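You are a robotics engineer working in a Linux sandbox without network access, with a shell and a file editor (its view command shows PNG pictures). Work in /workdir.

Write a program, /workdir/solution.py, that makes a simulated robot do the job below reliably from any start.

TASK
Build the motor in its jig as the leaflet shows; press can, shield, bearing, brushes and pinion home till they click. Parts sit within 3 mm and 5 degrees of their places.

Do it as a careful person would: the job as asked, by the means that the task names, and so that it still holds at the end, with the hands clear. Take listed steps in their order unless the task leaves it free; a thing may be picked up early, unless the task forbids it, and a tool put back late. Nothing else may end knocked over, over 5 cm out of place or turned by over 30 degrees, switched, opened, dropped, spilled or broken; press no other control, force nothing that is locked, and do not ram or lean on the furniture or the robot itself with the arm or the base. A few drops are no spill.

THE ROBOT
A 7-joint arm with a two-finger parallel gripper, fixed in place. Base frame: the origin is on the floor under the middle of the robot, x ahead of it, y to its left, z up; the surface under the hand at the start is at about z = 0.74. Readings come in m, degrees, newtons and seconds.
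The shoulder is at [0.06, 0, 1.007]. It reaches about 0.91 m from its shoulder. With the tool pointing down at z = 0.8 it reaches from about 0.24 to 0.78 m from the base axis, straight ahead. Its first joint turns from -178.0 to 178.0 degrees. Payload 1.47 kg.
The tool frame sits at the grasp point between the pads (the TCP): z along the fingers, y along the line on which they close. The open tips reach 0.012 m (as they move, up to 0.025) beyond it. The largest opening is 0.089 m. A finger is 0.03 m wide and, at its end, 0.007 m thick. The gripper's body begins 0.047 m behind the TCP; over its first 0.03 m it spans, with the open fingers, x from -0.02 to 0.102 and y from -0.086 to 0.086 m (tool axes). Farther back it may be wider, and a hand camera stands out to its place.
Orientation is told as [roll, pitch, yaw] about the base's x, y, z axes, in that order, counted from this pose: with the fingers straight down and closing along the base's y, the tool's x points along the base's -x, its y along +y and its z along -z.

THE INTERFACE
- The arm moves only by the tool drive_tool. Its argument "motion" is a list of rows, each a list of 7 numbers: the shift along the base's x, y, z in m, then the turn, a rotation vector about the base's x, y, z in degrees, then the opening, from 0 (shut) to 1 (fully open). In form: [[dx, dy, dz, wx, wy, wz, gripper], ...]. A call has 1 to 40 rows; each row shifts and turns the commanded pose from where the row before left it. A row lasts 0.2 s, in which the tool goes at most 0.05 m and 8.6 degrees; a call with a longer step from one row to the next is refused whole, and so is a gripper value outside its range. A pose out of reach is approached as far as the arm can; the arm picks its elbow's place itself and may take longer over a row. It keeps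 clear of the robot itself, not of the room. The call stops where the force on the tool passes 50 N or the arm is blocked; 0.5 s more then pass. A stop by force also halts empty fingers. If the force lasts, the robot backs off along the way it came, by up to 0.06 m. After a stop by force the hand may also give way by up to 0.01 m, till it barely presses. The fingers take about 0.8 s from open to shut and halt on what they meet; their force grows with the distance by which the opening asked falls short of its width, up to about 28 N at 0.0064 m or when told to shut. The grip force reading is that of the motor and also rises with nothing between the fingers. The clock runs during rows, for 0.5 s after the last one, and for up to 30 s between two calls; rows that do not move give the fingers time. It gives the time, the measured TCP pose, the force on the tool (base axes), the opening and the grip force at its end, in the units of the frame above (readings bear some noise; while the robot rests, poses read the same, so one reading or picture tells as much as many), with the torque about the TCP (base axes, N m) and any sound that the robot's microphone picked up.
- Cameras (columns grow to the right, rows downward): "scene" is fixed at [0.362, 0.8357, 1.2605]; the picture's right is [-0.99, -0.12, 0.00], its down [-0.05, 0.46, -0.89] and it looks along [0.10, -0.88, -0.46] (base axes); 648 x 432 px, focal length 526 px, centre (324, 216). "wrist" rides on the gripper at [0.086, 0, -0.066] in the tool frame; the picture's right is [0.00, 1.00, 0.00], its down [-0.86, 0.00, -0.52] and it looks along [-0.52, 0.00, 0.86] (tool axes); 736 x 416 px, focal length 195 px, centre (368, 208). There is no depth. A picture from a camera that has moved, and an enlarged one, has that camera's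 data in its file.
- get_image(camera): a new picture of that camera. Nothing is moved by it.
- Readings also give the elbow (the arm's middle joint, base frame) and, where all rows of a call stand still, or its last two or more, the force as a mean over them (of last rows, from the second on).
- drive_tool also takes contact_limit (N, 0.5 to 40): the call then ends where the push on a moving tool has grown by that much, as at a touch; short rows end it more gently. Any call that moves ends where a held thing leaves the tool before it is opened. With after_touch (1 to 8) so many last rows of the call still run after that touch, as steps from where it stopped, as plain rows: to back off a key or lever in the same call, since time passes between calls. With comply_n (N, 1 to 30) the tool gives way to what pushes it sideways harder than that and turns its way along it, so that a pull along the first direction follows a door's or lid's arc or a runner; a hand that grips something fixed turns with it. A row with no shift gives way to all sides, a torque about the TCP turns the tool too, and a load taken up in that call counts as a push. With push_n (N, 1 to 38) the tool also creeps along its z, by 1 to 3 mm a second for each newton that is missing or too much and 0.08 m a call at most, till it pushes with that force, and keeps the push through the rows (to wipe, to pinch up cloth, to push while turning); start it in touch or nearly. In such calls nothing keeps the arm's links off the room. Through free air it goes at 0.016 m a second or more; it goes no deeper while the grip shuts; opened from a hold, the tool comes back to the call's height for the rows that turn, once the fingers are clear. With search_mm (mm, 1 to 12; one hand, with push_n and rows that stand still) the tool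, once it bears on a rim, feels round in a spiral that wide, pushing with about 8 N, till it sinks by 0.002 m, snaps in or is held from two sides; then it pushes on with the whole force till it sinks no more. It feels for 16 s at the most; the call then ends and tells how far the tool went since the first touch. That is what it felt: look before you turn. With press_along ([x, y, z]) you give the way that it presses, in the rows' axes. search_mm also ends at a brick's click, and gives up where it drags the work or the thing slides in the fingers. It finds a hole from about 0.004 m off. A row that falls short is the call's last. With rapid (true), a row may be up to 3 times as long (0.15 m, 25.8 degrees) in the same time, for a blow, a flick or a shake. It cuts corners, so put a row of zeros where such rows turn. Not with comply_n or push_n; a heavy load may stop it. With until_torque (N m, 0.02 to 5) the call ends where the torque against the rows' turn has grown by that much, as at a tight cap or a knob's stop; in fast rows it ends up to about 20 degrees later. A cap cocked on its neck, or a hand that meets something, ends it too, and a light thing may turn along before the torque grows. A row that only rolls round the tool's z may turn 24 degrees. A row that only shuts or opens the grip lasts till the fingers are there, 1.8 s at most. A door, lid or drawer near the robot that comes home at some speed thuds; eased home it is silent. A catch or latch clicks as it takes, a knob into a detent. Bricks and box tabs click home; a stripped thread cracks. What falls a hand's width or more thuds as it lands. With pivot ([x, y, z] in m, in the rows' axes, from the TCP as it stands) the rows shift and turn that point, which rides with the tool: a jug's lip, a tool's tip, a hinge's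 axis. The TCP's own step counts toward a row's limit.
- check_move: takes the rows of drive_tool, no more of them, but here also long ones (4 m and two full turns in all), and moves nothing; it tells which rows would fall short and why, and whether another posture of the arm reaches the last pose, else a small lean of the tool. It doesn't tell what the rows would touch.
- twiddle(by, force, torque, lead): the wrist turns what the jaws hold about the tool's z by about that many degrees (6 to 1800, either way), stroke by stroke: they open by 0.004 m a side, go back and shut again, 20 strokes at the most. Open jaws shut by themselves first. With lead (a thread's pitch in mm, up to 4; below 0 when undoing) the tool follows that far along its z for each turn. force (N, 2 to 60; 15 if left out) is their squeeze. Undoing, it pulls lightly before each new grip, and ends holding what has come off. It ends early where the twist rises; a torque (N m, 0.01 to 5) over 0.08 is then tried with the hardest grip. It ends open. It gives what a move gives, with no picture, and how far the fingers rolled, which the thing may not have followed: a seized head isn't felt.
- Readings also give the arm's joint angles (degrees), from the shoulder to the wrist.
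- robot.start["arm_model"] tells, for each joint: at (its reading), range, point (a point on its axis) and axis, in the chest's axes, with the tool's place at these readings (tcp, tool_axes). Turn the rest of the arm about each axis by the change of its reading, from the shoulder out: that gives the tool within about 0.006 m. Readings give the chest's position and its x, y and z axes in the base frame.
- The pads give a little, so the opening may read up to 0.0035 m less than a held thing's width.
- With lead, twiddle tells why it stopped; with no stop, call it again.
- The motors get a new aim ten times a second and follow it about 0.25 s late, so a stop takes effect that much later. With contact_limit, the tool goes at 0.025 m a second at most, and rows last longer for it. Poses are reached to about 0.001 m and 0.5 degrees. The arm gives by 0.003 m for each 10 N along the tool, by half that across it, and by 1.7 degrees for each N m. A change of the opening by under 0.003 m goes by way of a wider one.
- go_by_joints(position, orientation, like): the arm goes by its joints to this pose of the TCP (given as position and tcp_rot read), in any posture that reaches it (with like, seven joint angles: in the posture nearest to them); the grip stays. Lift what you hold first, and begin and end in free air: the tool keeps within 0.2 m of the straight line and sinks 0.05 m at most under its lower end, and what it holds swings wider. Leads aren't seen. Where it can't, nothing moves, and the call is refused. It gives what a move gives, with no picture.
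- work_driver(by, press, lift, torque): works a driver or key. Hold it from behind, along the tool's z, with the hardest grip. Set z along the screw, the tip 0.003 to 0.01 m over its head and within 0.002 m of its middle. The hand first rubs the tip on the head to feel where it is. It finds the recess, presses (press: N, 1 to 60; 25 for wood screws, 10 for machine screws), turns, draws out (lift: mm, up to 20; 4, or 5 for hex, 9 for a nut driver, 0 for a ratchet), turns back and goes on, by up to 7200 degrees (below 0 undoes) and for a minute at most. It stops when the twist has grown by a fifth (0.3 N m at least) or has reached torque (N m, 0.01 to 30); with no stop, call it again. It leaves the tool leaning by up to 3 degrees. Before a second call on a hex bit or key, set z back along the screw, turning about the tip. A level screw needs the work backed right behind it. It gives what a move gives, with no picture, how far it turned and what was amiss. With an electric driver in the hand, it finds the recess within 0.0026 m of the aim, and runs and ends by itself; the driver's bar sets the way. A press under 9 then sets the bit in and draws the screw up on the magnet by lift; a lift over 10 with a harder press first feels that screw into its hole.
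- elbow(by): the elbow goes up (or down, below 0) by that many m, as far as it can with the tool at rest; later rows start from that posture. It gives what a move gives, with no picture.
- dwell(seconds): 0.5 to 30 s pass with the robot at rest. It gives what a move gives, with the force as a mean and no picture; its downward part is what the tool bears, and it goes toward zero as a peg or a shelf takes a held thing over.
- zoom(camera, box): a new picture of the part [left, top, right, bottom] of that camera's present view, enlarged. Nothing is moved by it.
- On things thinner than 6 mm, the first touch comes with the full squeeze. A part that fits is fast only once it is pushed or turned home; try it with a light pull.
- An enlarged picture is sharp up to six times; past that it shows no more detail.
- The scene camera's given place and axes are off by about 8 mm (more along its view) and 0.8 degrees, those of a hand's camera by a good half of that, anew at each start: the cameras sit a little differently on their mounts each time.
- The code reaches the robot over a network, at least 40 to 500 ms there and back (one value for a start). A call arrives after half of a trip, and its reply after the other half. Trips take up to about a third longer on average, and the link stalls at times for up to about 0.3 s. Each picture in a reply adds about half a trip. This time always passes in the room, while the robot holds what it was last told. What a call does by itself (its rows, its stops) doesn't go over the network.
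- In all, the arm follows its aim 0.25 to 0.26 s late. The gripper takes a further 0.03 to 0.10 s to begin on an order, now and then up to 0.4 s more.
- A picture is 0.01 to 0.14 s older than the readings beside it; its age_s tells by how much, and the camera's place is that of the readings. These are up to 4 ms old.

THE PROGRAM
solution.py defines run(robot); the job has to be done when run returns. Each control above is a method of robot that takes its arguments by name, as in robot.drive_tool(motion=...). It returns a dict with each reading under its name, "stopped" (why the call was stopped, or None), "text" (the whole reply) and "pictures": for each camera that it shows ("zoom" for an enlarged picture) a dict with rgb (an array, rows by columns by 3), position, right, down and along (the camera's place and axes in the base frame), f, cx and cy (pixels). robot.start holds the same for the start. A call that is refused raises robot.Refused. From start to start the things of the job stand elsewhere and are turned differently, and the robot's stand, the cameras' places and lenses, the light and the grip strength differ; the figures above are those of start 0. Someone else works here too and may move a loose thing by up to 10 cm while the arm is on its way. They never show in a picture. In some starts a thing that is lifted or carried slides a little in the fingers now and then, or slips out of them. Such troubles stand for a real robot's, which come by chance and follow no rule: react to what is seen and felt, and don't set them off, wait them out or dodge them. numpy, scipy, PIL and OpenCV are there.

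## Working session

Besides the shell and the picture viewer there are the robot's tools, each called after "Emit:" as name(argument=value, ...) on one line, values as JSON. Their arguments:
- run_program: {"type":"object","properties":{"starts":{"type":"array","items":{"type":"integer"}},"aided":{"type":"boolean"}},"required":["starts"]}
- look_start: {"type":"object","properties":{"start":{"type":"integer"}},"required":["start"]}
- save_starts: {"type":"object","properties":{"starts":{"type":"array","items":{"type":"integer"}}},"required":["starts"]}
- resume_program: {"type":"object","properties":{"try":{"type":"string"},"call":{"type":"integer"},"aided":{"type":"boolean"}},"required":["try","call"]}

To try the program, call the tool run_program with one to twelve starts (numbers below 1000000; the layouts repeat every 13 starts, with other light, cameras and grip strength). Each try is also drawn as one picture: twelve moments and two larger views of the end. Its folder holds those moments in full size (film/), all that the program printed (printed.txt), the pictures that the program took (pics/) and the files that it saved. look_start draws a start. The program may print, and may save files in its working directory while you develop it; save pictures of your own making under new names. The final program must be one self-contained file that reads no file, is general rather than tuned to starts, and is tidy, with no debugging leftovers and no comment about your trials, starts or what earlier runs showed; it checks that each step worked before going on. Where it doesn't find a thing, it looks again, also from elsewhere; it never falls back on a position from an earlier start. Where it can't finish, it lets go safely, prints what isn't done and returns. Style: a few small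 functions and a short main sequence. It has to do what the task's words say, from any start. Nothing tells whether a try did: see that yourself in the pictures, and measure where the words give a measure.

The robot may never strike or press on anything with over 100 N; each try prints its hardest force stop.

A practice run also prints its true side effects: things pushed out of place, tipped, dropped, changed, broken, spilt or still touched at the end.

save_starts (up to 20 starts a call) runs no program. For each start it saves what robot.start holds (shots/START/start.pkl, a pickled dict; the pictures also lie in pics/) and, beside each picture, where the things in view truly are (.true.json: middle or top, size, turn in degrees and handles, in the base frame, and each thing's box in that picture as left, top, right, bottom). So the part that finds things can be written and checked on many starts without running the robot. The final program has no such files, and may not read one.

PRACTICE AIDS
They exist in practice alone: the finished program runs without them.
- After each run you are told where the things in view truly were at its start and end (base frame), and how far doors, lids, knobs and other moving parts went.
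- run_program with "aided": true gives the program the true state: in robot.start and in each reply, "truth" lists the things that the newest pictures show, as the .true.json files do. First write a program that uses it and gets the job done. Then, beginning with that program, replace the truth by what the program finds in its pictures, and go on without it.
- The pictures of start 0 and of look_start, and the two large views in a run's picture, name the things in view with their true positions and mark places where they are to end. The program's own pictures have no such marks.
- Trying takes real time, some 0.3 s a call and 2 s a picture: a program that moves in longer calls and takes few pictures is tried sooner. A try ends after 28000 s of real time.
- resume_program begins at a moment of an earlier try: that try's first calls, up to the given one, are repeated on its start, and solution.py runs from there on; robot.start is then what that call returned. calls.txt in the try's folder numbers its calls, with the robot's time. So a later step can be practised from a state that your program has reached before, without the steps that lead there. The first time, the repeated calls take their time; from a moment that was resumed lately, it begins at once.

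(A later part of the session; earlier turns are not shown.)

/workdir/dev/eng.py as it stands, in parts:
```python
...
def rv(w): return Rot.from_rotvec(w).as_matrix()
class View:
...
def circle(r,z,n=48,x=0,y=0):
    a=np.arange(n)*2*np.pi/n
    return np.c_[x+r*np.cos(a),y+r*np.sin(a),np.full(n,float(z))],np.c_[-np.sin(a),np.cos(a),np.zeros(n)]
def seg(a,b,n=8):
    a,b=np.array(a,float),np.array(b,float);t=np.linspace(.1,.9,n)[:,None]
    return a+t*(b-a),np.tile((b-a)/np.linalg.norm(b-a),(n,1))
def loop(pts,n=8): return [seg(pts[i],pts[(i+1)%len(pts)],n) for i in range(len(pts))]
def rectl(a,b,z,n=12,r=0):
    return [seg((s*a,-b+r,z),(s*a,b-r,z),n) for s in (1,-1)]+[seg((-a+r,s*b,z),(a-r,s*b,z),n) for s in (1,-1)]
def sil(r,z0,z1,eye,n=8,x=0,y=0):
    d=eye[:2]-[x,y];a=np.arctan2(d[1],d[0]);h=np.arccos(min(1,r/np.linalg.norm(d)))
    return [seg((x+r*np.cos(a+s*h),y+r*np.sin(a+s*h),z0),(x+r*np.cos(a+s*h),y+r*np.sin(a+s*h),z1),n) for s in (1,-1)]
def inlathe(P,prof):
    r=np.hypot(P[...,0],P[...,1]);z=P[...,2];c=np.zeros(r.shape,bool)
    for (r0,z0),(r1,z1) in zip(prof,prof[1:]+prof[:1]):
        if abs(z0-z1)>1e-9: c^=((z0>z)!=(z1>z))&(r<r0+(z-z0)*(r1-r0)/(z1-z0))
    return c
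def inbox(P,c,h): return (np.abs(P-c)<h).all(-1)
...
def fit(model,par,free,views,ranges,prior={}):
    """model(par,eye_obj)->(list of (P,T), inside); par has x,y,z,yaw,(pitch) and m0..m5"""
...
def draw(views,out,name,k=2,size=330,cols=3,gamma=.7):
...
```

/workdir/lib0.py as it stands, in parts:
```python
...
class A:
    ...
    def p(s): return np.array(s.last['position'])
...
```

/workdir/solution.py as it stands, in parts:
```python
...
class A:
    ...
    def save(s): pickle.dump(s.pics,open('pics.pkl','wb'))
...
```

Emit:
run_program(starts=[10], aided=true)

```text
start 10: the program ran to its end; ended at 140 s after 93 calls; force stops 0; side effects: none; picture: runs/006_start10/film.png
truly, at the start (base frame, m): brush end cap middle [0.423, 0.375, 0.76], turned -73.0 degrees; wound armature middle [0.66, 0.425, 0.759], turned 153.0 degrees; brass spacer middle [0.621, 0.14, 0.745], turned -177.0 degrees; motor can middle [0.675, 0.287, 0.77], turned -24.0 degrees; front shield middle [0.416, 0.217, 0.749], turned 10.0 degrees; front bearing middle [0.492, -0.003, 0.745], turned -7.0 degrees; brush cartridge middle [0.54, 0.16, 0.747], turned 3.0 degrees; brush cartridge middle [0.518, 0.088, 0.747], turned -8.0 degrees; motor pinion middle [0.678, 0.133, 0.748], turned -140.0 degrees; armature stand middle [0.54, 0.535, 0.756], turned -90.0 degrees
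truly, at the end (base frame, m): brush end cap middle [0.423, 0.375, 0.76], turned -73.0 degrees; wound armature middle [0.66, 0.425, 0.759], turned 153.0 degrees; brass spacer middle [0.621, 0.14, 0.745], turned -177.0 degrees; motor can middle [0.675, 0.287, 0.77], turned -24.0 degrees; front shield middle [0.416, 0.217, 0.749], turned 10.0 degrees; front bearing middle [0.492, -0.003, 0.745], turned -7.0 degrees; brush cartridge middle [0.54, 0.16, 0.747], turned 3.0 degrees; brush cartridge middle [0.518, 0.088, 0.747], turned -8.0 degrees; motor pinion middle [0.678, 0.133, 0.748], turned -140.0 degrees; armature stand middle [0.54, 0.535, 0.756], turned -90.0 degrees; leaflet middle [0.864, 0.36, 0.873], turned -82.0 degrees
skip
skip
skip
skip
skip
```

```bash
cd /workdir/dev; cat > m_p2.py <<'E'
from eng import *
import sys
Q=pickle.load(open('/workdir/runs/006_start10/pics.pkl','rb'));p10=pickle.load(open('par10.pkl','rb'));M={f'm{i}':p10[f'm{i}'] for i in range(6)}
def views(n): return [View(q) for q in Q if q['name']==n]
def lathe(prof,eye,n=40,skip=()):
    E=[circle(r,z,n) for i,(r,z) in enumerate(prof) if i not in skip]
    return E
def cap(p,eye):
    prof=[(p['r0'],p['h']),(p['r0'],p['z0']),(p['r1'],p['H']),(p['r2'],p['H']),(p['r3'],p['z3']),(p['r3'],p['z4']),(p['r5'],p['z4']),(p['r6'],p['z6']),(p['r6'],0),(p['r0'],0)]
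    E=lathe(prof,eye,skip=(8,9))+rectl(p['a'],p['a'],p['h'],r=p['c'])+rectl(p['a'],p['a'],0,r=p['c'])
    b=p['a']-p['c']
    for k in range(4):
        P,T=circle(p['c'],p['h'],24,b,b);R=rv([0,0,k*np.pi/2]);E.append((P[:7]@R.T,T[:7]@R.T))
    for s in (1,-1):
        for w in (p['w'],p['w2']): E+=loop([(s*(p['a']+.05),u*w,p['sz']+v*w) for u,v in ((1,1),(1,-1),(-1,-1),(-1,1))],5)
        E+=loop([(s*p['tx']+u*p['tw'],-p['ty'],p['tz']+v*p['th']) for u,v in ((1,1),(1,-1),(-1,-1),(-1,1))],5)
    return E,lambda P:inlathe(P,prof)|(inbox(P,0,[p['a'],p['a'],p['h']])&(np.hypot(P[...,0],P[...,1])>p['r0'])&(np.hypot(P[...,0],P[...,1])<np.sqrt(2)*b+p['c']-.3))
def run(model,n,par,fix=(),rs=(8,6,4,3,3,2,2),pose=('x','y','yaw')):
    V=views(n);par=dict(z=740,**M)|par
    par,out=fit(model,par,list(pose),V,[12,8,6])
    par,out=fit(model,par,[k for k in par if k not in M and k!='z' and k not in fix],V,rs,prior={k:.3 for k in par})
    return V,out
def can(p,eye):
    prof=[(p['R'],0),(p['R'],p['H']),(p['r'],p['H']),(p['r'],0)]
    E=lathe(prof,eye,60)+sil(p['R'],0,p['H'],eye,14)
    for r,z in ((p['ma'],p['mz']),(p['mb'],p['mz']),(p['mc'],p['mz2'])):
        a=np.radians(p['mh'])*np.linspace(-.95,.95,14)
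        for o in (0,np.pi): E.append((np.c_[r*np.cos(a+o),r*np.sin(a+o),0*a+z],np.c_[-np.sin(a+o),np.cos(a+o),0*a]))
    for o in (0,np.pi):
        for s in (1,-1):
            a=o+s*np.radians(p['mh']);d=np.array([np.cos(a),np.sin(a),0])
            E+=[seg(d*p['ma']+[0,0,p['mz']],d*p['mb']+[0,0,p['mz']],4),seg(d*p['mc']+[0,0,p['mz2']],d*p['mc']+[0,0,20],8)]
    for s in (1,-1):
        a=-np.pi/2+s*np.radians(p['la']);d=np.array([np.cos(a),np.sin(a),0])*(p['R']+.1);E.append(seg(d+[0,0,p['l0']],d+[0,0,p['l1']]))
    a=-np.pi/2+np.radians(p['la'])*np.linspace(-.9,.9,8)
    for z in (p['l0'],p['l1']):E.append((np.c_[(p['R']+.1)*np.cos(a),(p['R']+.1)*np.sin(a),0*a+z],np.c_[-np.sin(a),np.cos(a),0*a]))
    return E,lambda P:inlathe(P,prof)|(inlathe(P,[(p['ma'],8),(p['ma'],p['mz']),(p['mb'],p['mz']),(p['mc'],p['mz2']),(p['mc'],8)])&(np.arctan2(np.abs(P[...,1]),np.abs(P[...,0]))<np.radians(p['mh'])))
def shield(p,eye):
    prof=[(p['R'],p['z0']),(p['R'],p['z1']),(p['r1'],p['h']),(p['rh'],p['h']),(p['rh'],p['H']-.5),(p['rh']-.5,p['H']),(p['r2'],p['H']),(p['r3'],p['z3']),(p['r3'],p['z4']),(p['r5'],p['z4']),(p['r5'],p['z5']),(25,p['z5']),(25,p['z0'])]
    E=lathe(prof,eye,skip=(11,12))+sil(p['R'],p['z0'],p['z1'],eye,4)
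    for k in range(4):
        R=rv([0,0,np.pi/4+k*np.pi/2])
        for s in (1,-1):
            P,T=seg((p['rh']+.3,s*p['rw'],p['rz']),(p['rr'],s*p['rw'],p['h']+.5),6);E.append((P@R.T,T@R.T))
    return E,lambda P:inlathe(P,prof)
if __name__=='__main__':
    A=[run(cap,'brush end cap',dict(x=423,y=375,yaw=-73,a=28,c=6,h=34,H=40,r0=25.5,z0=38,r1=24.3,r2=22.7,r3=22,z3=39,z4=34,r5=12,r6=10.5,z6=32.5,w=3.8,w2=4.5,sz=22,tx=7,tw=3.5,th=4.5,tz=21,ty=28.6)),
    run(can,'motor can',dict(x=675,y=287,yaw=-24,R=28.5,r=26,H=60,ma=25.5,mb=22,mc=19.5,mz=51,mz2=48,mh=70,la=35,l0=16,l1=44)),
    run(shield,'front shield',dict(x=416,y=217,yaw=10,R=28.5,z0=5,z1=11,r1=27.5,h=12,rh=15.5,H=19,r2=12.2,r3=11.1,z3=18,z4=9,r5=8,z5=3,rw=1.3,rz=17,rr=25))]
    draw(sum([a[0] for a in A],[]),sum([a[1] for a in A],[]),'../pics/o.png',size=230,cols=4,gamma=.55)
E
python3 m_p2.py
```

```text
inl 0.25 med 1.63 {'x': 423.26, 'y': 374.78, 'yaw': -73.29}
inl 0.62 med 0.47 {'x': 423.13, 'y': 374.6, 'yaw': -72.82, 'a': 27.75, 'c': 8.22, 'h': 33.54, 'H': 39.88, 'r0': 25.14, 'z0': 38.65, 'r1': 23.91, 'r2': 21.87, 'r3': 21.54, 'z3': 39.39, 'z4': 33.91, 'r5': 11.84, 'r6': 10.64, 'z6': 32.69, 'w': 3.94, 'w2': 3.94, 'sz': 22.22, 'tx': 8.0, 'tw': 4.3, 'th': 4.71, 'tz': 21.28, 'ty': 27.75}
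inl 0.38 med 1.01 {'x': 675.46, 'y': 287.11, 'yaw': -24.07}
inl 0.7 med 0.39 {'x': 675.43, 'y': 287.0, 'yaw': -24.34, 'R': 28.32, 'r': 26.14, 'H': 60.13, 'ma': 25.25, 'mb': 22.31, 'mc': 19.59, 'mz': 52.15, 'mz2': 49.32, 'mh': 70.11, 'la': 36.31, 'l0': 16.43, 'l1': 43.05}
inl 0.25 med 1.39 {'x': 415.92, 'y': 216.97, 'yaw': 9.72}
inl 0.53 med 0.59 {'x': 415.9, 'y': 216.98, 'yaw': 9.91, 'R': 28.16, 'z0': 4.77, 'z1': 11.67, 'r1': 27.72, 'h': 12.96, 'rh': 15.86, 'H': 18.89, 'r2': 12.04, 'r3': 11.18, 'z3': 17.97, 'z4': 10.52, 'r5': 7.76, 'z5': 5.5, 'rw': 1.57, 'rz': 17.09, 'rr': 24.16}
```

View /workdir/pics/o.png

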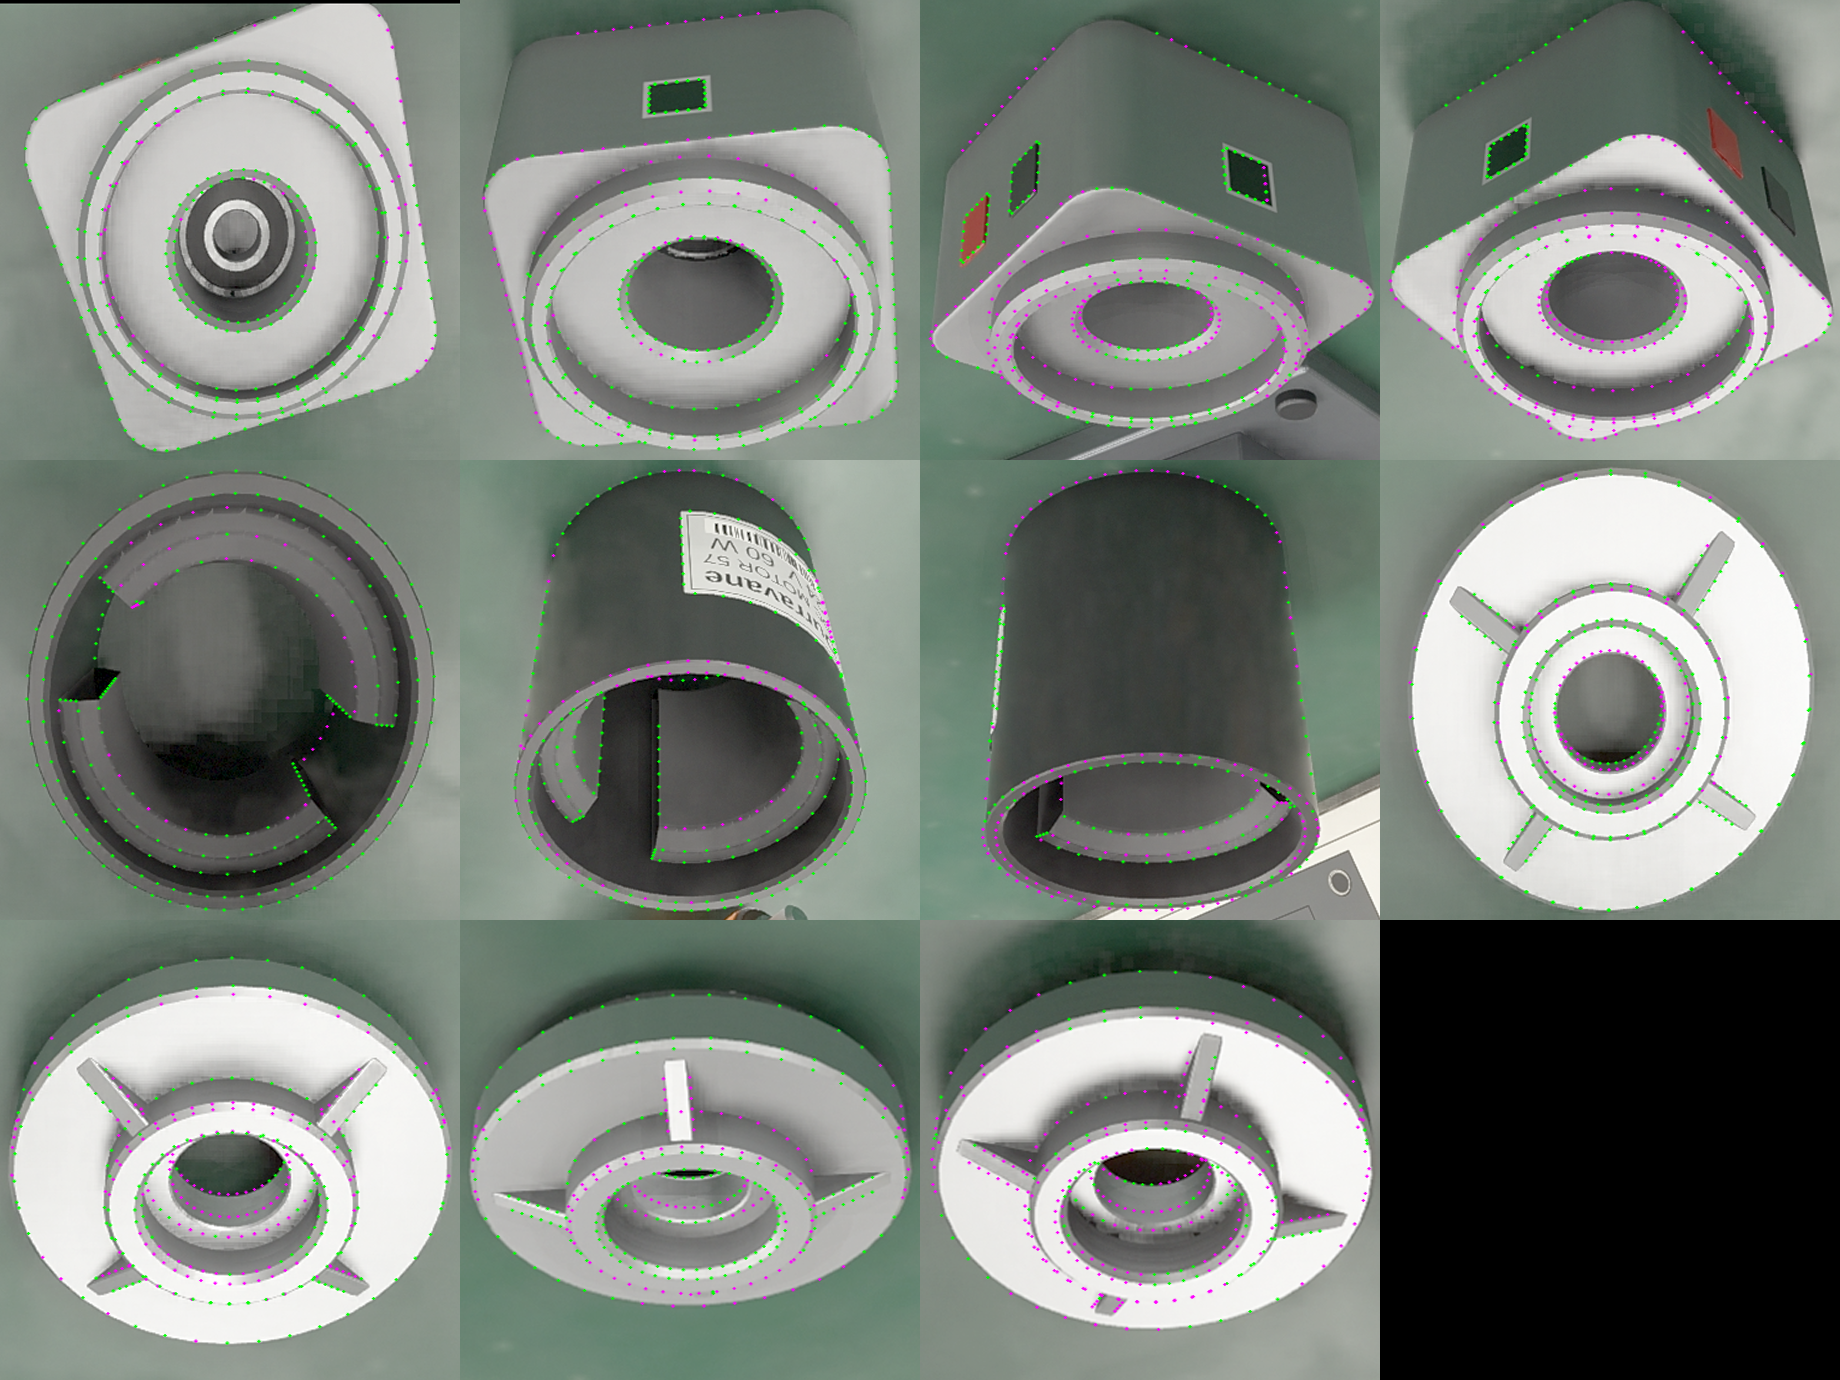

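```bash
cd /workdir/dev; cat > m_p3.py <<'E'
from m_p2 import *
import io,contextlib
def run(model,n,par,fix=()):
    V=views(n);par=dict(z=740,**M)|par;p0=dict(par);c0=[v.c0.copy() for v in V]
    with contextlib.redirect_stdout(io.StringIO()):
        par,out=fit(model,par,['x','y','yaw'],V,[8,6,4])
        fr=[k for k in par if k not in M and k!='z' and k not in fix]
        for rs in ([5,4],[3,3],[3,2],[2,2]):
            par,out=fit(model,par,fr,V,rs,prior={k:.5 for k in par})
            for v,c in zip(V,c0):
                q,_=fit(model,par,['m0','m1'],[v],rs,prior=dict(m0=5,m1=5));v.c0=v.c0+v.M0.T@[q['m0']-par['m0'],q['m1']-par['m1'],0]
    print(n,[(v.M0@(v.c0-c))[:2].round(2).tolist() for v,c in zip(V,c0)])
    par,out=fit(model,par,fr,V,[2],prior={k:.5 for k in par})
    return V,out
def spacer(p,eye):
    prof=[(p['R'],0),(p['R'],p['H']-p['c']),(p['R']-p['c'],p['H']),(p['r1'],p['H']),(p['r'],p['z1']),(p['r'],0)]
    return lathe(prof,eye,30)+sil(p['R'],0,p['H'],eye,5),lambda P:inlathe(P,prof)
def bearing(p,eye):
    prof=[(p['R'],0),(p['R'],p['H']-p['c']),(p['R']-p['c'],p['H']),(p['ra'],p['H']),(p['rb'],p['H']),(p['r1'],p['H']),(p['r'],p['z1']),(p['r'],0)]
    return lathe(prof,eye,30)+sil(p['R'],0,p['H'],eye,5),lambda P:inlathe(P,prof)
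def pinion(p,eye):
    prof=[(p['R'],0),(p['R'],p['H']),(p['r1'],p['H']),(p['r'],p['z1']),(p['r'],0)]
    E=lathe(prof,eye,30,skip=(0,))
    return E,lambda P:inlathe(P,prof)
def brush(p,eye):
    E=[]
    for a,z0,z1 in ((p['a'],p['z0'],p['z1']),(p['b'],p['z1'],p['z2']),(p['c'],p['z2'],p['z3'])):
        E+=rectl(a,a,z0,6)+rectl(a,a,z1,6)+[seg((s*a,t*a,z0),(s*a,t*a,z1),8) for s in (1,-1) for t in (1,-1)]
    return E,lambda P:inbox(P,[0,0,(p['z0']+p['z1'])/2],[p['a'],p['a'],(p['z1']-p['z0'])/2])|inbox(P,0,[p['c'],p['c'],p['z3']])
def arma(p,eye):
    E=[]
    for r,a,b in ((p['r0'],p['z0']+1,p['z1']),(p['rc'],p['z2'],p['z3']),(p['R'],p['z4'],p['z5']),(p['r0'],p['z6'],p['z7']),(p['r1'],p['z7']+1,p['z8']-1)): E+=sil(r,a,b,eye,12)
    E+=[circle(r,z,24) for r,z in ((p['r0']-1,p['z0']),(p['rc'],p['z2']),(p['rc'],p['z3']),(p['R'],p['z4']),(p['R'],p['z5']),(p['r0'],p['z6']),(p['r0'],p['z7']),(p['r1']-1,p['z8']),(p['r0'],p['z1']))]
    prof=[(0,p['z0']),(p['r0'],p['z0']+1),(p['r0'],p['z1']),(p['rc'],p['z2']),(p['rc'],p['z3']),(16,p['z4']-5),(p['R'],p['z4']),(p['R'],p['z5']),(15,p['z5']+3),(p['r0'],p['z6']),(p['r0'],p['z7']),(p['r1'],p['z7']+1),(p['r1'],p['z8']-1),(0,p['z8'])]
    return E,lambda P:inlathe(P,prof)
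def stand(p,eye):
    prof=[(p['r1'],p['H']),(p['r'],p['z1']),(p['r'],0),(30,0),(30,p['H'])]
    return lathe(prof,eye,40,skip=(3,4))+rectl(p['a'],p['b'],p['H'],r=5)+rectl(p['a'],p['b'],p['h'],r=5),lambda P:inlathe(P,prof)|(inbox(P,0,[p['a'],p['b'],p['H']])&(np.hypot(P[...,0],P[...,1])>20))
A=[run(cap,'brush end cap',dict(x=423,y=375,yaw=-73,a=27.8,c=8,h=33.6,H=40,r0=25.2,z0=38.2,r1=23.9,r2=22,r3=21.5,z3=39.4,z4=34,r5=12,r6=10.6,z6=32.5,w=3.9,w2=4.7,sz=22,tx=8,tw=4,th=4.5,tz=21.5,ty=28.2)),
run(can,'motor can',dict(x=675.4,y=287,yaw=-24,R=28.4,r=26,H=60,ma=25.3,mb=22.3,mc=19.5,mz=52,mz2=49,mh=70,la=36,l0=16.5,l1=43)),
run(shield,'front shield',dict(x=416,y=217,yaw=10,R=28.4,z0=5,z1=12,r1=27.6,h=13,rh=15.7,H=19,r2=12.3,r3=11.1,z3=17.8,z4=12,r5=8,z5=5,rw=1.3,rz=17.5,rr=25))]
A=A[2:]+[run(spacer,'brass spacer',dict(x=621,y=140,yaw=0,R=7,H=9.5,c=.4,r1=5,r=4.2,z1=8.7),('yaw',)),
run(bearing,'front bearing',dict(x=492,y=-3,yaw=0,R=11,H=11,c=.4,ra=9.5,rb=6,r1=4.6,r=4.1,z1=10.5),('yaw',)),
run(pinion,'motor pinion',dict(x=678,y=133,yaw=0,R=6.3,H=16,r1=3.9,r=3.1,z1=15.2),('yaw',)),
run(brush,'brush cartridge',dict(x=518,y=88,z=747.5,yaw=-8+90,pitch=90,a=7.5,b=3.7,c=3.5,z0=-15.5,z1=2,z2=8,z3=15.5),('pitch','z0')),
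run(arma,'wound armature',dict(x=660,y=425,z=758.5,yaw=153-90,pitch=90,r0=4,rc=10,R=18.5,r1=3,z0=-65,z1=-55.5,z2=-52,z3=-34.5,z4=-23,z5=19,z6=26.5,z7=51,z8=65),('pitch','z0')),
run(stand,'stand',dict(x=540,y=535,yaw=0,a=40,b=40,H=32,h=2,r1=11.5,r=10.7,z1=31))]
draw(sum([a[0][1:] for a in A],[]),sum([a[1][1:] for a in A],[]),'../pics/o.png',size=160,cols=6,gamma=.55)
E
python3 m_p3.py
```

```text
brush end cap [[-0.14, -0.07], [-0.12, -0.09], [-0.32, -0.05], [-0.24, 0.23]]
inl 0.86 med 0.19 {'x': 423.19, 'y': 374.64, 'yaw': -72.8, 'a': 27.71, 'c': 7.98, 'h': 33.53, 'H': 39.83, 'r0': 25.16, 'z0': 38.54, 'r1': 23.9, 'r2': 21.86, 'r3': 21.49, 'z3': 39.32, 'z4': 33.85, 'r5': 11.83, 'r6': 10.64, 'z6': 32.6, 'w': 4.01, 'w2': 4.78, 'sz': 22.19, 'tx': 8.0, 'tw': 4.3, 'th': 4.72, 'tz': 21.36, 'ty': 28.18}
motor can [[-0.09, -0.03], [0.01, -0.14], [-0.19, 0.06]]
inl 0.74 med 0.31 {'x': 675.43, 'y': 287.03, 'yaw': -24.35, 'R': 28.36, 'r': 26.16, 'H': 60.01, 'ma': 25.24, 'mb': 22.29, 'mc': 19.64, 'mz': 52.11, 'mz2': 49.38, 'mh': 70.1, 'la': 36.27, 'l0': 16.17, 'l1': 42.79}
front shield [[-0.07, -0.09], [0.0, -0.12], [0.02, 0.11], [-0.55, 0.08]]
inl 0.77 med 0.24 {'x': 415.94, 'y': 216.99, 'yaw': 9.93, 'R': 28.48, 'z0': 5.23, 'z1': 12.09, 'r1': 27.72, 'h': 12.92, 'rh': 15.86, 'H': 18.98, 'r2': 12.04, 'r3': 11.17, 'z3': 17.97, 'z4': 13.02, 'r5': 7.79, 'z5': 5.67, 'rw': 1.48, 'rz': 17.17, 'rr': 24.39}
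brass spacer [[-0.02, 0.02], [-0.08, -0.18], [0.05, 0.03], [-0.07, -0.03]]
inl 0.85 med 0.22 {'x': 621.07, 'y': 140.4, 'R': 6.97, 'H': 9.47, 'c': 0.37, 'r1': 4.84, 'r': 4.18, 'z1': 8.66}
front bearing [[-0.03, -0.07], [-0.05, -0.03], [-0.21, 0.07], [-0.27, -0.0]]
inl 0.82 med 0.24 {'x': 491.73, 'y': -3.57, 'R': 10.73, 'H': 11.01, 'c': 0.01, 'ra': 9.52, 'rb': 5.94, 'r1': 4.37, 'r': 4.13, 'z1': 10.71}
motor pinion [[-0.04, -0.02], [-0.04, -0.07], [-0.12, 0.04], [-0.37, 0.15]]
inl 0.94 med 0.14 {'x': 677.69, 'y': 132.45, 'R': 6.42, 'H': 16.04, 'r1': 3.89, 'r': 3.13, 'z1': 15.11}
brush cartridge [[-0.04, -0.13], [-0.03, -0.0], [-0.1, 0.0], [-0.13, 0.08]]
inl 0.66 med 0.45 {'x': 518.03, 'y': 89.11, 'yaw': 82.58, 'a': 7.2, 'b': 3.44, 'c': 3.39, 'z1': 1.33, 'z2': 7.54, 'z3': 14.22}
wound armature [[-0.18, -0.06], [-0.08, 0.03]]
inl 0.77 med 0.21 {'x': 660.71, 'y': 425.3, 'yaw': 63.16, 'r0': 3.99, 'rc': 10.03, 'R': 18.65, 'r1': 3.02, 'z1': -55.57, 'z2': -52.8, 'z3': -35.39, 'z4': -23.36, 'z5': 17.93, 'z6': 24.26, 'z7': 49.99, 'z8': 63.99}
stand [[-0.0, -0.09], [0.09, -0.01]]
inl 0.55 med 0.14 {'x': 540.24, 'y': 534.82, 'yaw': -2.35, 'a': 40.06, 'b': 39.89, 'H': 32.36, 'h': 1.97, 'r1': 11.26, 'r': 10.72, 'z1': 31.48}
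```

View /workdir/pics/o.png

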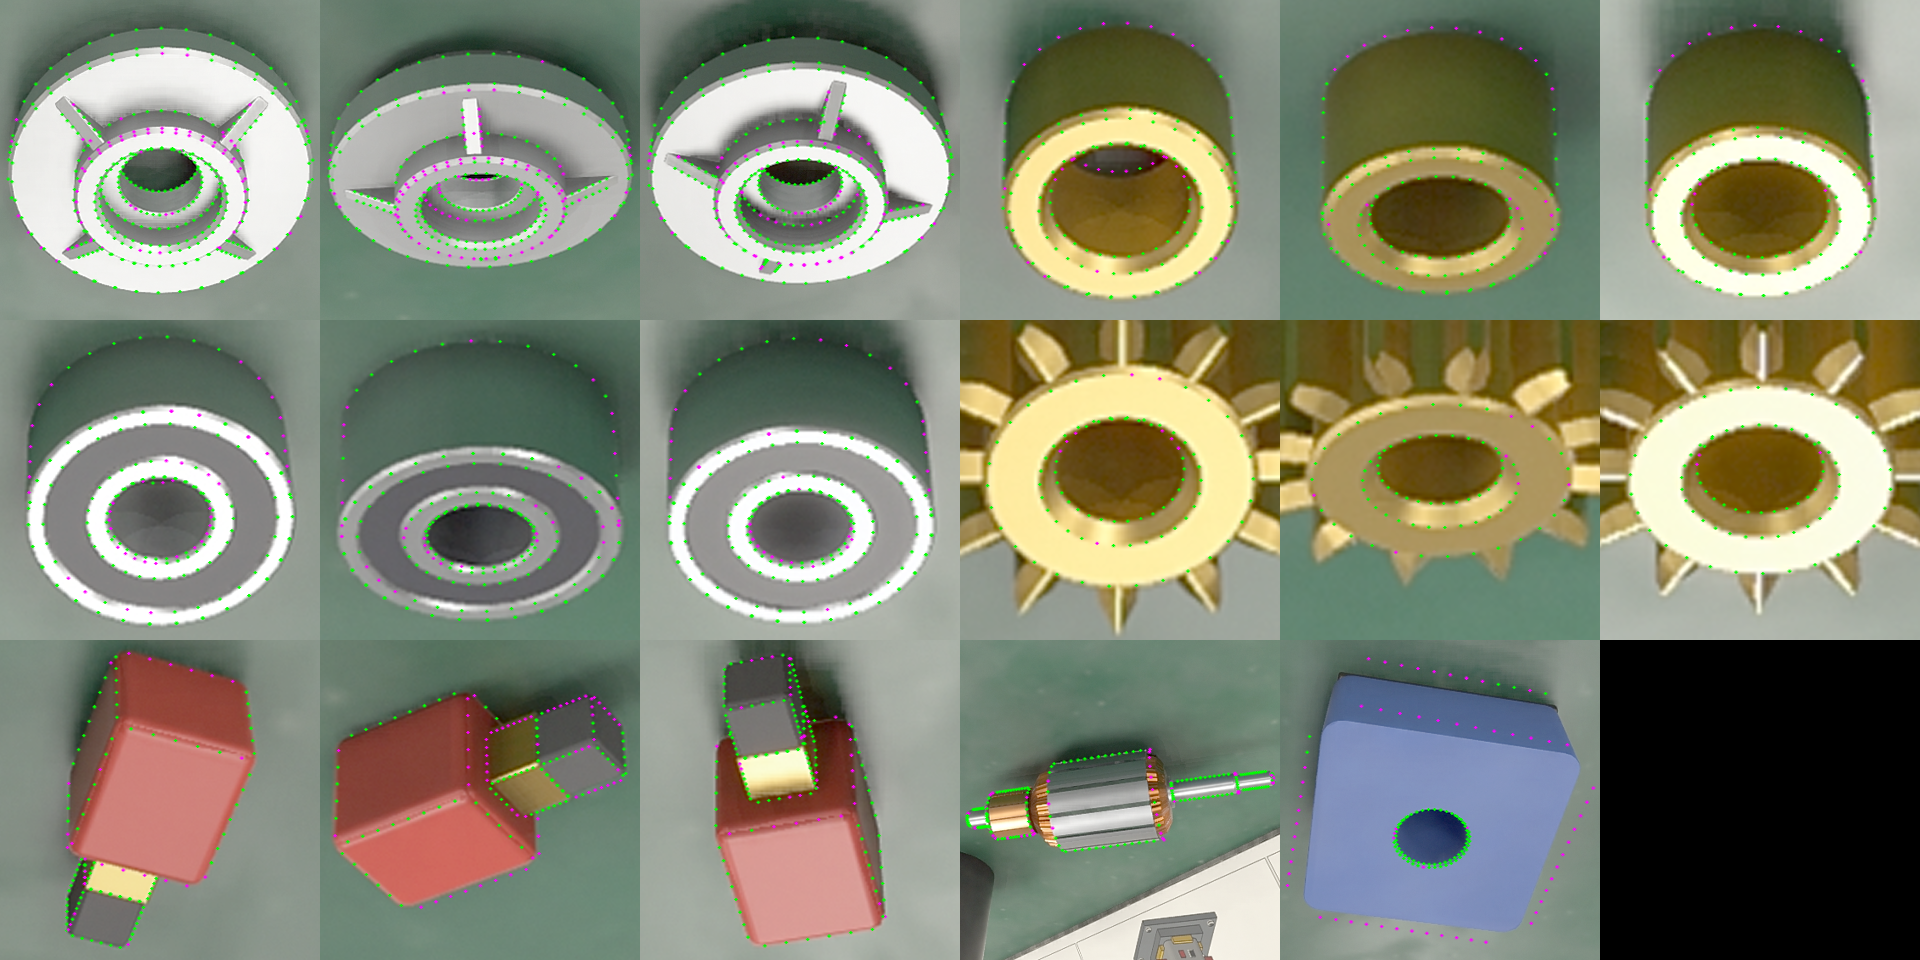

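```bash
cd /workdir
mkdir -p src; cat > src/1_geom.py <<'E'
"""Builds the DC motor in its jig, in the order of the leaflet.

Lengths are in mm, angles in degrees, poses are 4 x 4 matrices. Parts are found by
fitting the edges of their models to pictures from the hand's camera.
"""
import itertools

import cv2
import numpy as np
from numpy.linalg import inv, norm
from scipy.optimize import least_squares
from scipy.spatial.transform import Rotation


class Trouble(Exception):
    """A step did not work."""


# ---------------------------------------------------------------- poses

DOWN = np.diag([-1.0, 1.0, -1.0, 1.0])


def shift(x=0.0, y=0.0, z=0.0):
    pose = np.eye(4)
    pose[:3, 3] = x, y, z
    return pose


def turn(x=0.0, y=0.0, z=0.0):
    pose = np.eye(4)
    pose[:3, :3] = cv2.Rodrigues(np.radians([x, y, z]))[0]
    return pose


def nudge(step):
    return shift(*step[:3]) @ turn(*step[3:])


def carry(pose, points):
    return np.asarray(points, float) @ pose[:3, :3].T + pose[:3, 3]


def gap(start, end):
    """The shift and the rotation vector, in base axes, from one pose to another."""
    rotation = Rotation.from_matrix(end[:3, :3] @ start[:3, :3].T)
    return np.r_[end[:3, 3] - start[:3, 3], rotation.as_rotvec(degrees=True)]


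def heading(vector):
    return np.degrees(np.arctan2(vector[1], vector[0]))


def lean(pose):
    return np.degrees(np.arccos(np.clip(pose[2, 2], -1, 1)))


# ---------------------------------------------------------------- models

def arc(radius, z, start=0, end=360, x=0, y=0):
    count = max(5, int(abs(end - start) / 360 * (20 + 1.2 * radius)))
    angle = np.radians(np.linspace(start, end, count + 1))
    return np.c_[x + radius * np.cos(angle), y + radius * np.sin(angle), np.full(count + 1, z)]


def line(a, b):
    count = 3 + int(norm(np.subtract(b, a)) / 4)
    return a + np.linspace(0.06, 0.94, count + 1)[:, None] * np.subtract(b, a)


def frame(*corners):
    return [line(a, b) for a, b in zip(corners, corners[1:] + corners[:1])]


def square(half, z):
    return frame((half, half, z), (-half, half, z), (-half, -half, z), (half, -half, z))


def window(x, z, half_x, half_z, y):
    return frame((x - half_x, y, z - half_z), (x + half_x, y, z - half_z),
                 (x + half_x, y, z + half_z), (x - half_x, y, z + half_z))


def around(count, edges, first=0):
    return [carry(turn(z=first + 360 * k / count), edge) for k in range(count) for edge in edges]


def block_distance(points, half_x, half_y, corner, low, high):
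    """Signed distance from an upright block with rounded corners."""
    x = np.abs(points[..., 0]) - half_x + corner
    y = np.abs(points[..., 1]) - half_y + corner
    side = np.hypot(x.clip(0), y.clip(0)) + np.maximum(x, y).clip(None, 0) - corner
    end = np.maximum(low - points[..., 2], points[..., 2] - high)
    return np.hypot(side.clip(0), end.clip(0)) + np.maximum(side, end).clip(None, 0)


def rod(radius, low, high):
    return radius, radius, radius, low, high


class Shape:
    """A thing's visible edges and its bulk, about its own z axis.

    rings: (radius, z) of round edges; rods: (radius, low, high) of round walls;
    hull: blocks that enclose it; hollow: blocks cut out of the hull.
    """

    def __init__(self, hull, hollow=(), rings=(), rods=(), edges=()):
        self.hull, self.hollow, self.rings, self.rods = hull, hollow, rings, rods
        self.edges = [arc(*ring) for ring in rings] + list(edges)
        self.height = max(block[4] for block in hull)
        self.radius = max(np.hypot(x - c, y - c) + c for x, y, c, _, _ in hull)

    def distance(self, points):
        return np.min([block_distance(points, *block) for block in self.hull], axis=0)

    def contains(self, points):
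        inside = self.distance(points) < -0.25
        for block in self.hollow:
            inside &= block_distance(points, *block) > 0.25
        return inside

    def outline(self, eye):
        """Points on the edges that may show from eye, and the edges' directions."""
        edges = list(self.edges)
        for radius, low, high in self.rods:
            spread = np.degrees(np.arccos(min(1, radius / norm(eye[:2]))))
            wall = line((radius, 0, low), (radius, 0, high))
            edges += [carry(turn(z=heading(eye) + side * spread), wall) for side in (1, -1)]
        ways = np.vstack([np.diff(edge, axis=0) for edge in edges])
        return np.vstack([edge[:-1] for edge in edges]), ways / norm(ways, axis=1)[:, None]


def jig_shape():
    guide = [line((r, -16, z), (r, 16, z)) for r, z in ((28.5, 20.2), (30.2, 28), (35, 28))]
    guide += [line((30.2, y, 28), (35, y, 28)) for y in (-16, 16)]
    screw = [arc(4.4, 10.5, x=39, y=y) for y in (-53, 53)]
    plate = frame((46.9, 61, 7.7), (-46.9, 61, 7.7), (-46.9, -61, 7.7), (46.9, -61, 7.7))
    return Shape([(47, 61, 0, 0, 8), (35, 35, 0, 0, 20), (35, 16, 0, 0, 28), (16, 35, 0, 0, 28)],
                 hollow=[(28.5, 28.5, 0, 20, 29), (30.2, 30.2, 0, 26, 29)],
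                 edges=around(4, guide) + around(2, screw) + plate + square(35.1, 20.2))


def cap_shape():
    side = [line((27.8, -20, 33.6), (27.8, 20, 33.6)), arc(8, 33.6, 0, 90, 19.8, 19.8)]
    slot = window(0, 22.1, 4, 4, 27.9) + window(0, 22.1, 4.8, 4.8, 28)
    return Shape([(28, 28, 8, 0, 33.8), rod(25.2, 0, 38.6), rod(24, 0, 40)],
                 hollow=[rod(21.6, 33.9, 41), rod(10.7, 12, 41), rod(11.6, 33, 41)],
                 rings=[(25.2, 33.7), (25.2, 38.6), (23.9, 39.9), (21.7, 39.7), (21.5, 33.9),
                        (11.85, 33.9), (10.65, 32.6)],
                 edges=around(4, side) + around(2, slot, 90))


def armature_shape():
    return Shape([rod(4, 0, 116), rod(10, 12.5, 31), rod(12, 33, 89), rod(16, 37, 86.5),
                  rod(18.6, 42, 83.5), rod(3, 116, 130)],
                 rings=[(3.2, 0), (4, 10), (10, 12.7), (10, 30.1), (18.5, 42.1), (18.5, 83.4),
                        (4, 89.9), (4, 115.5), (2.2, 130)],
                 rods=[(4, 1, 10), (10, 13, 30), (18.6, 42, 83), (4, 91, 115), (3, 117, 129)])


def brush_shape():
    edges = square(6.6, 0) + square(6.6, 18) + square(3.5, 18) + square(3.5, 24.1)
    edges += square(3.2, 31) + around(4, [line((7.1, 7.1, 1), (7.1, 7.1, 17)),
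                                         line((3.45, 3.45, 18), (3.35, 3.35, 30.5))])
    return Shape([(7.5, 7.5, 1.4, 1, 17), (6.8, 6.8, 1, 0, 18), (3.5, 3.5, 0, 0, 31)], edges=edges)


def can_shape():
    magnet = [arc(25.3, 52.1, -70, 70), arc(19.6, 49.4, -70, 70)]
    for angle in (-70, 70):
        ends = [line((25.3, 0, 52.1), (22.3, 0, 52.1)), line((22.3, 0, 52.1), (19.6, 0, 49.4)),
                line((19.6, 0, 49.4), (19.6, 0, 25))]
        magnet += around(1, ends, angle)
    return Shape([rod(28.4, 0, 60)],
                 hollow=[rod(26.1, 51, 61), rod(19.6, -1, 61), (8, 26, 0, -1, 61)],
                 rings=[(28.3, 60), (26.15, 60), (28.4, 0)], rods=[(28.4, 1, 59)],
                 edges=around(2, magnet))


def shield_shape():
    rib = [line((16.2, y, 17.2), (24.4, y, 13.4)) for y in (-1.5, 1.5)]
    return Shape([rod(25.5, 0, 6), rod(28.4, 5.2, 12.2), rod(27.8, 6, 13), rod(15.8, 6, 19)],
                 hollow=[rod(7.8, -1, 20), rod(11.2, 13, 20), rod(12, 18.2, 20)],
                 rings=[(28.5, 5.2), (28.5, 12.1), (27.7, 12.9), (15.9, 12.9), (15.3, 19),
                        (12.05, 19), (11.2, 18), (7.8, 13)],
                 rods=[(28.5, 5.5, 12)], edges=around(4, rib, 45))


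def pinion_shape():
    tooth = [line((6.9, side * 1.1, 15.2), (9.3, side * 0.3, 15)) for side in (1, -1)]
    return Shape([rod(9.4, 0, 15), rod(6.4, 0, 16)], hollow=[rod(3.1, -1, 17), rod(3.9, 15.2, 17)],
                 rings=[(6.42, 16), (3.9, 16), (3.13, 15.1)], edges=around(12, tooth))


SHAPES = {
    "jig": jig_shape(),
    "stand": Shape([(36.5, 36.5, 4, 0, 32.3)], hollow=[rod(10.7, 0, 33)], rings=[(11.1, 32.2)]),
    "cap": cap_shape(),
    "armature": armature_shape(),
    "brush": brush_shape(),
    "can": can_shape(),
    "spacer": Shape([rod(7, 0, 9.5)], hollow=[rod(4.2, -1, 10), rod(4.8, 8.8, 10)],
                    rings=[(6.97, 9.1), (6.6, 9.5), (4.85, 9.5), (4.18, 8.7), (6.9, 0.2)],
                    rods=[(7, 0.5, 9)]),
    "shield": shield_shape(),
    "bearing": Shape([rod(11, 0, 11)], hollow=[rod(4.15, -1, 12)],
                     rings=[(10.75, 10.95), (9.52, 11), (5.95, 11), (4.3, 10.9), (10.9, 0.2)],
                     rods=[(11, 0.5, 10.5)]),
    "pinion": pinion_shape(),
}


def fingertip(width):
    """How far the tips reach beyond the TCP at this opening."""
    return np.sqrt(55 ** 2 - (width / 2 - 9) ** 2) - 29.6


def hand_boxes(width):
    """The hand as boxes (low corner, high corner) in the tool frame, the fingers first."""
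    tip, half = fingertip(width), width / 2
    finger = [((-15, half, tip - 38), (15, half + 7, tip)),
              ((-8, half + 7, tip - 38), (8, half + 13, tip - 6)),
              ((-14, half, tip - 56), (14, half + 28, tip - 38)),
              ((-14, half, -105), (14, min(half + 56, 87), tip - 56))]
    boxes = np.array(finger, float)
    mirrored = np.sort(boxes * (1, -1, 1), axis=1)
    body = [((-25, -50, -95), (25, 50, -54)), ((-38, -50, -160), (38, 50, -95)),
            ((-40, -40, -290), (40, 40, -160)), ((-57, -17, -140), (-38, 17, -93)),
            ((72, -22, -95), (106, 22, -50)), ((38, -8, -135), (80, 8, -85))]
    return np.vstack([boxes, mirrored, body])
E
cat > dev/t_hand.py <<'E'
exec(open('/workdir/src/1_geom.py').read())
import pickle
from PIL import Image
P=pickle.load(open('/workdir/runs/005_start10/pics.pkl','rb'));ims=[]
for i,w in ((12,88.7),(14,88.7),(17,18),(18,18)):
    q=P[i];T=np.eye(4);T[:3,:3]=Rotation.from_euler('xyz',q['rot'],degrees=True).as_matrix();T=T@DOWN;T[:3,3]=q['tcp']*1e3
    M=np.array([q['right'],q['down'],q['along']]);im=(255*(q['rgb']/255)**.6).astype(np.uint8).copy()
    for lo,hi in hand_boxes(w)[:(14 if i!=18 else 8)]:
        C=np.array(list(itertools.product(*zip(lo,hi))));v=(carry(T,C)-q['position']*1e3)@M.T;uv=(q['f']*v[:,:2]/v[:,2:]+[q['cx'],q['cy']]).astype(int)
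        if (v[:,2]<5).any(): continue
        for a in range(8):
            for b in (1,2,4):
                if not a&b: cv2.line(im,tuple(uv[a]),tuple(uv[a|b]),(255,0,0),1)
    ims.append(im[:416,im.shape[1]//2-200:im.shape[1]//2+200])
Image.fromarray(np.hstack(ims)).save('/workdir/pics/o.png')
E
python3 dev/t_hand.py
```

```text
(no output)
```

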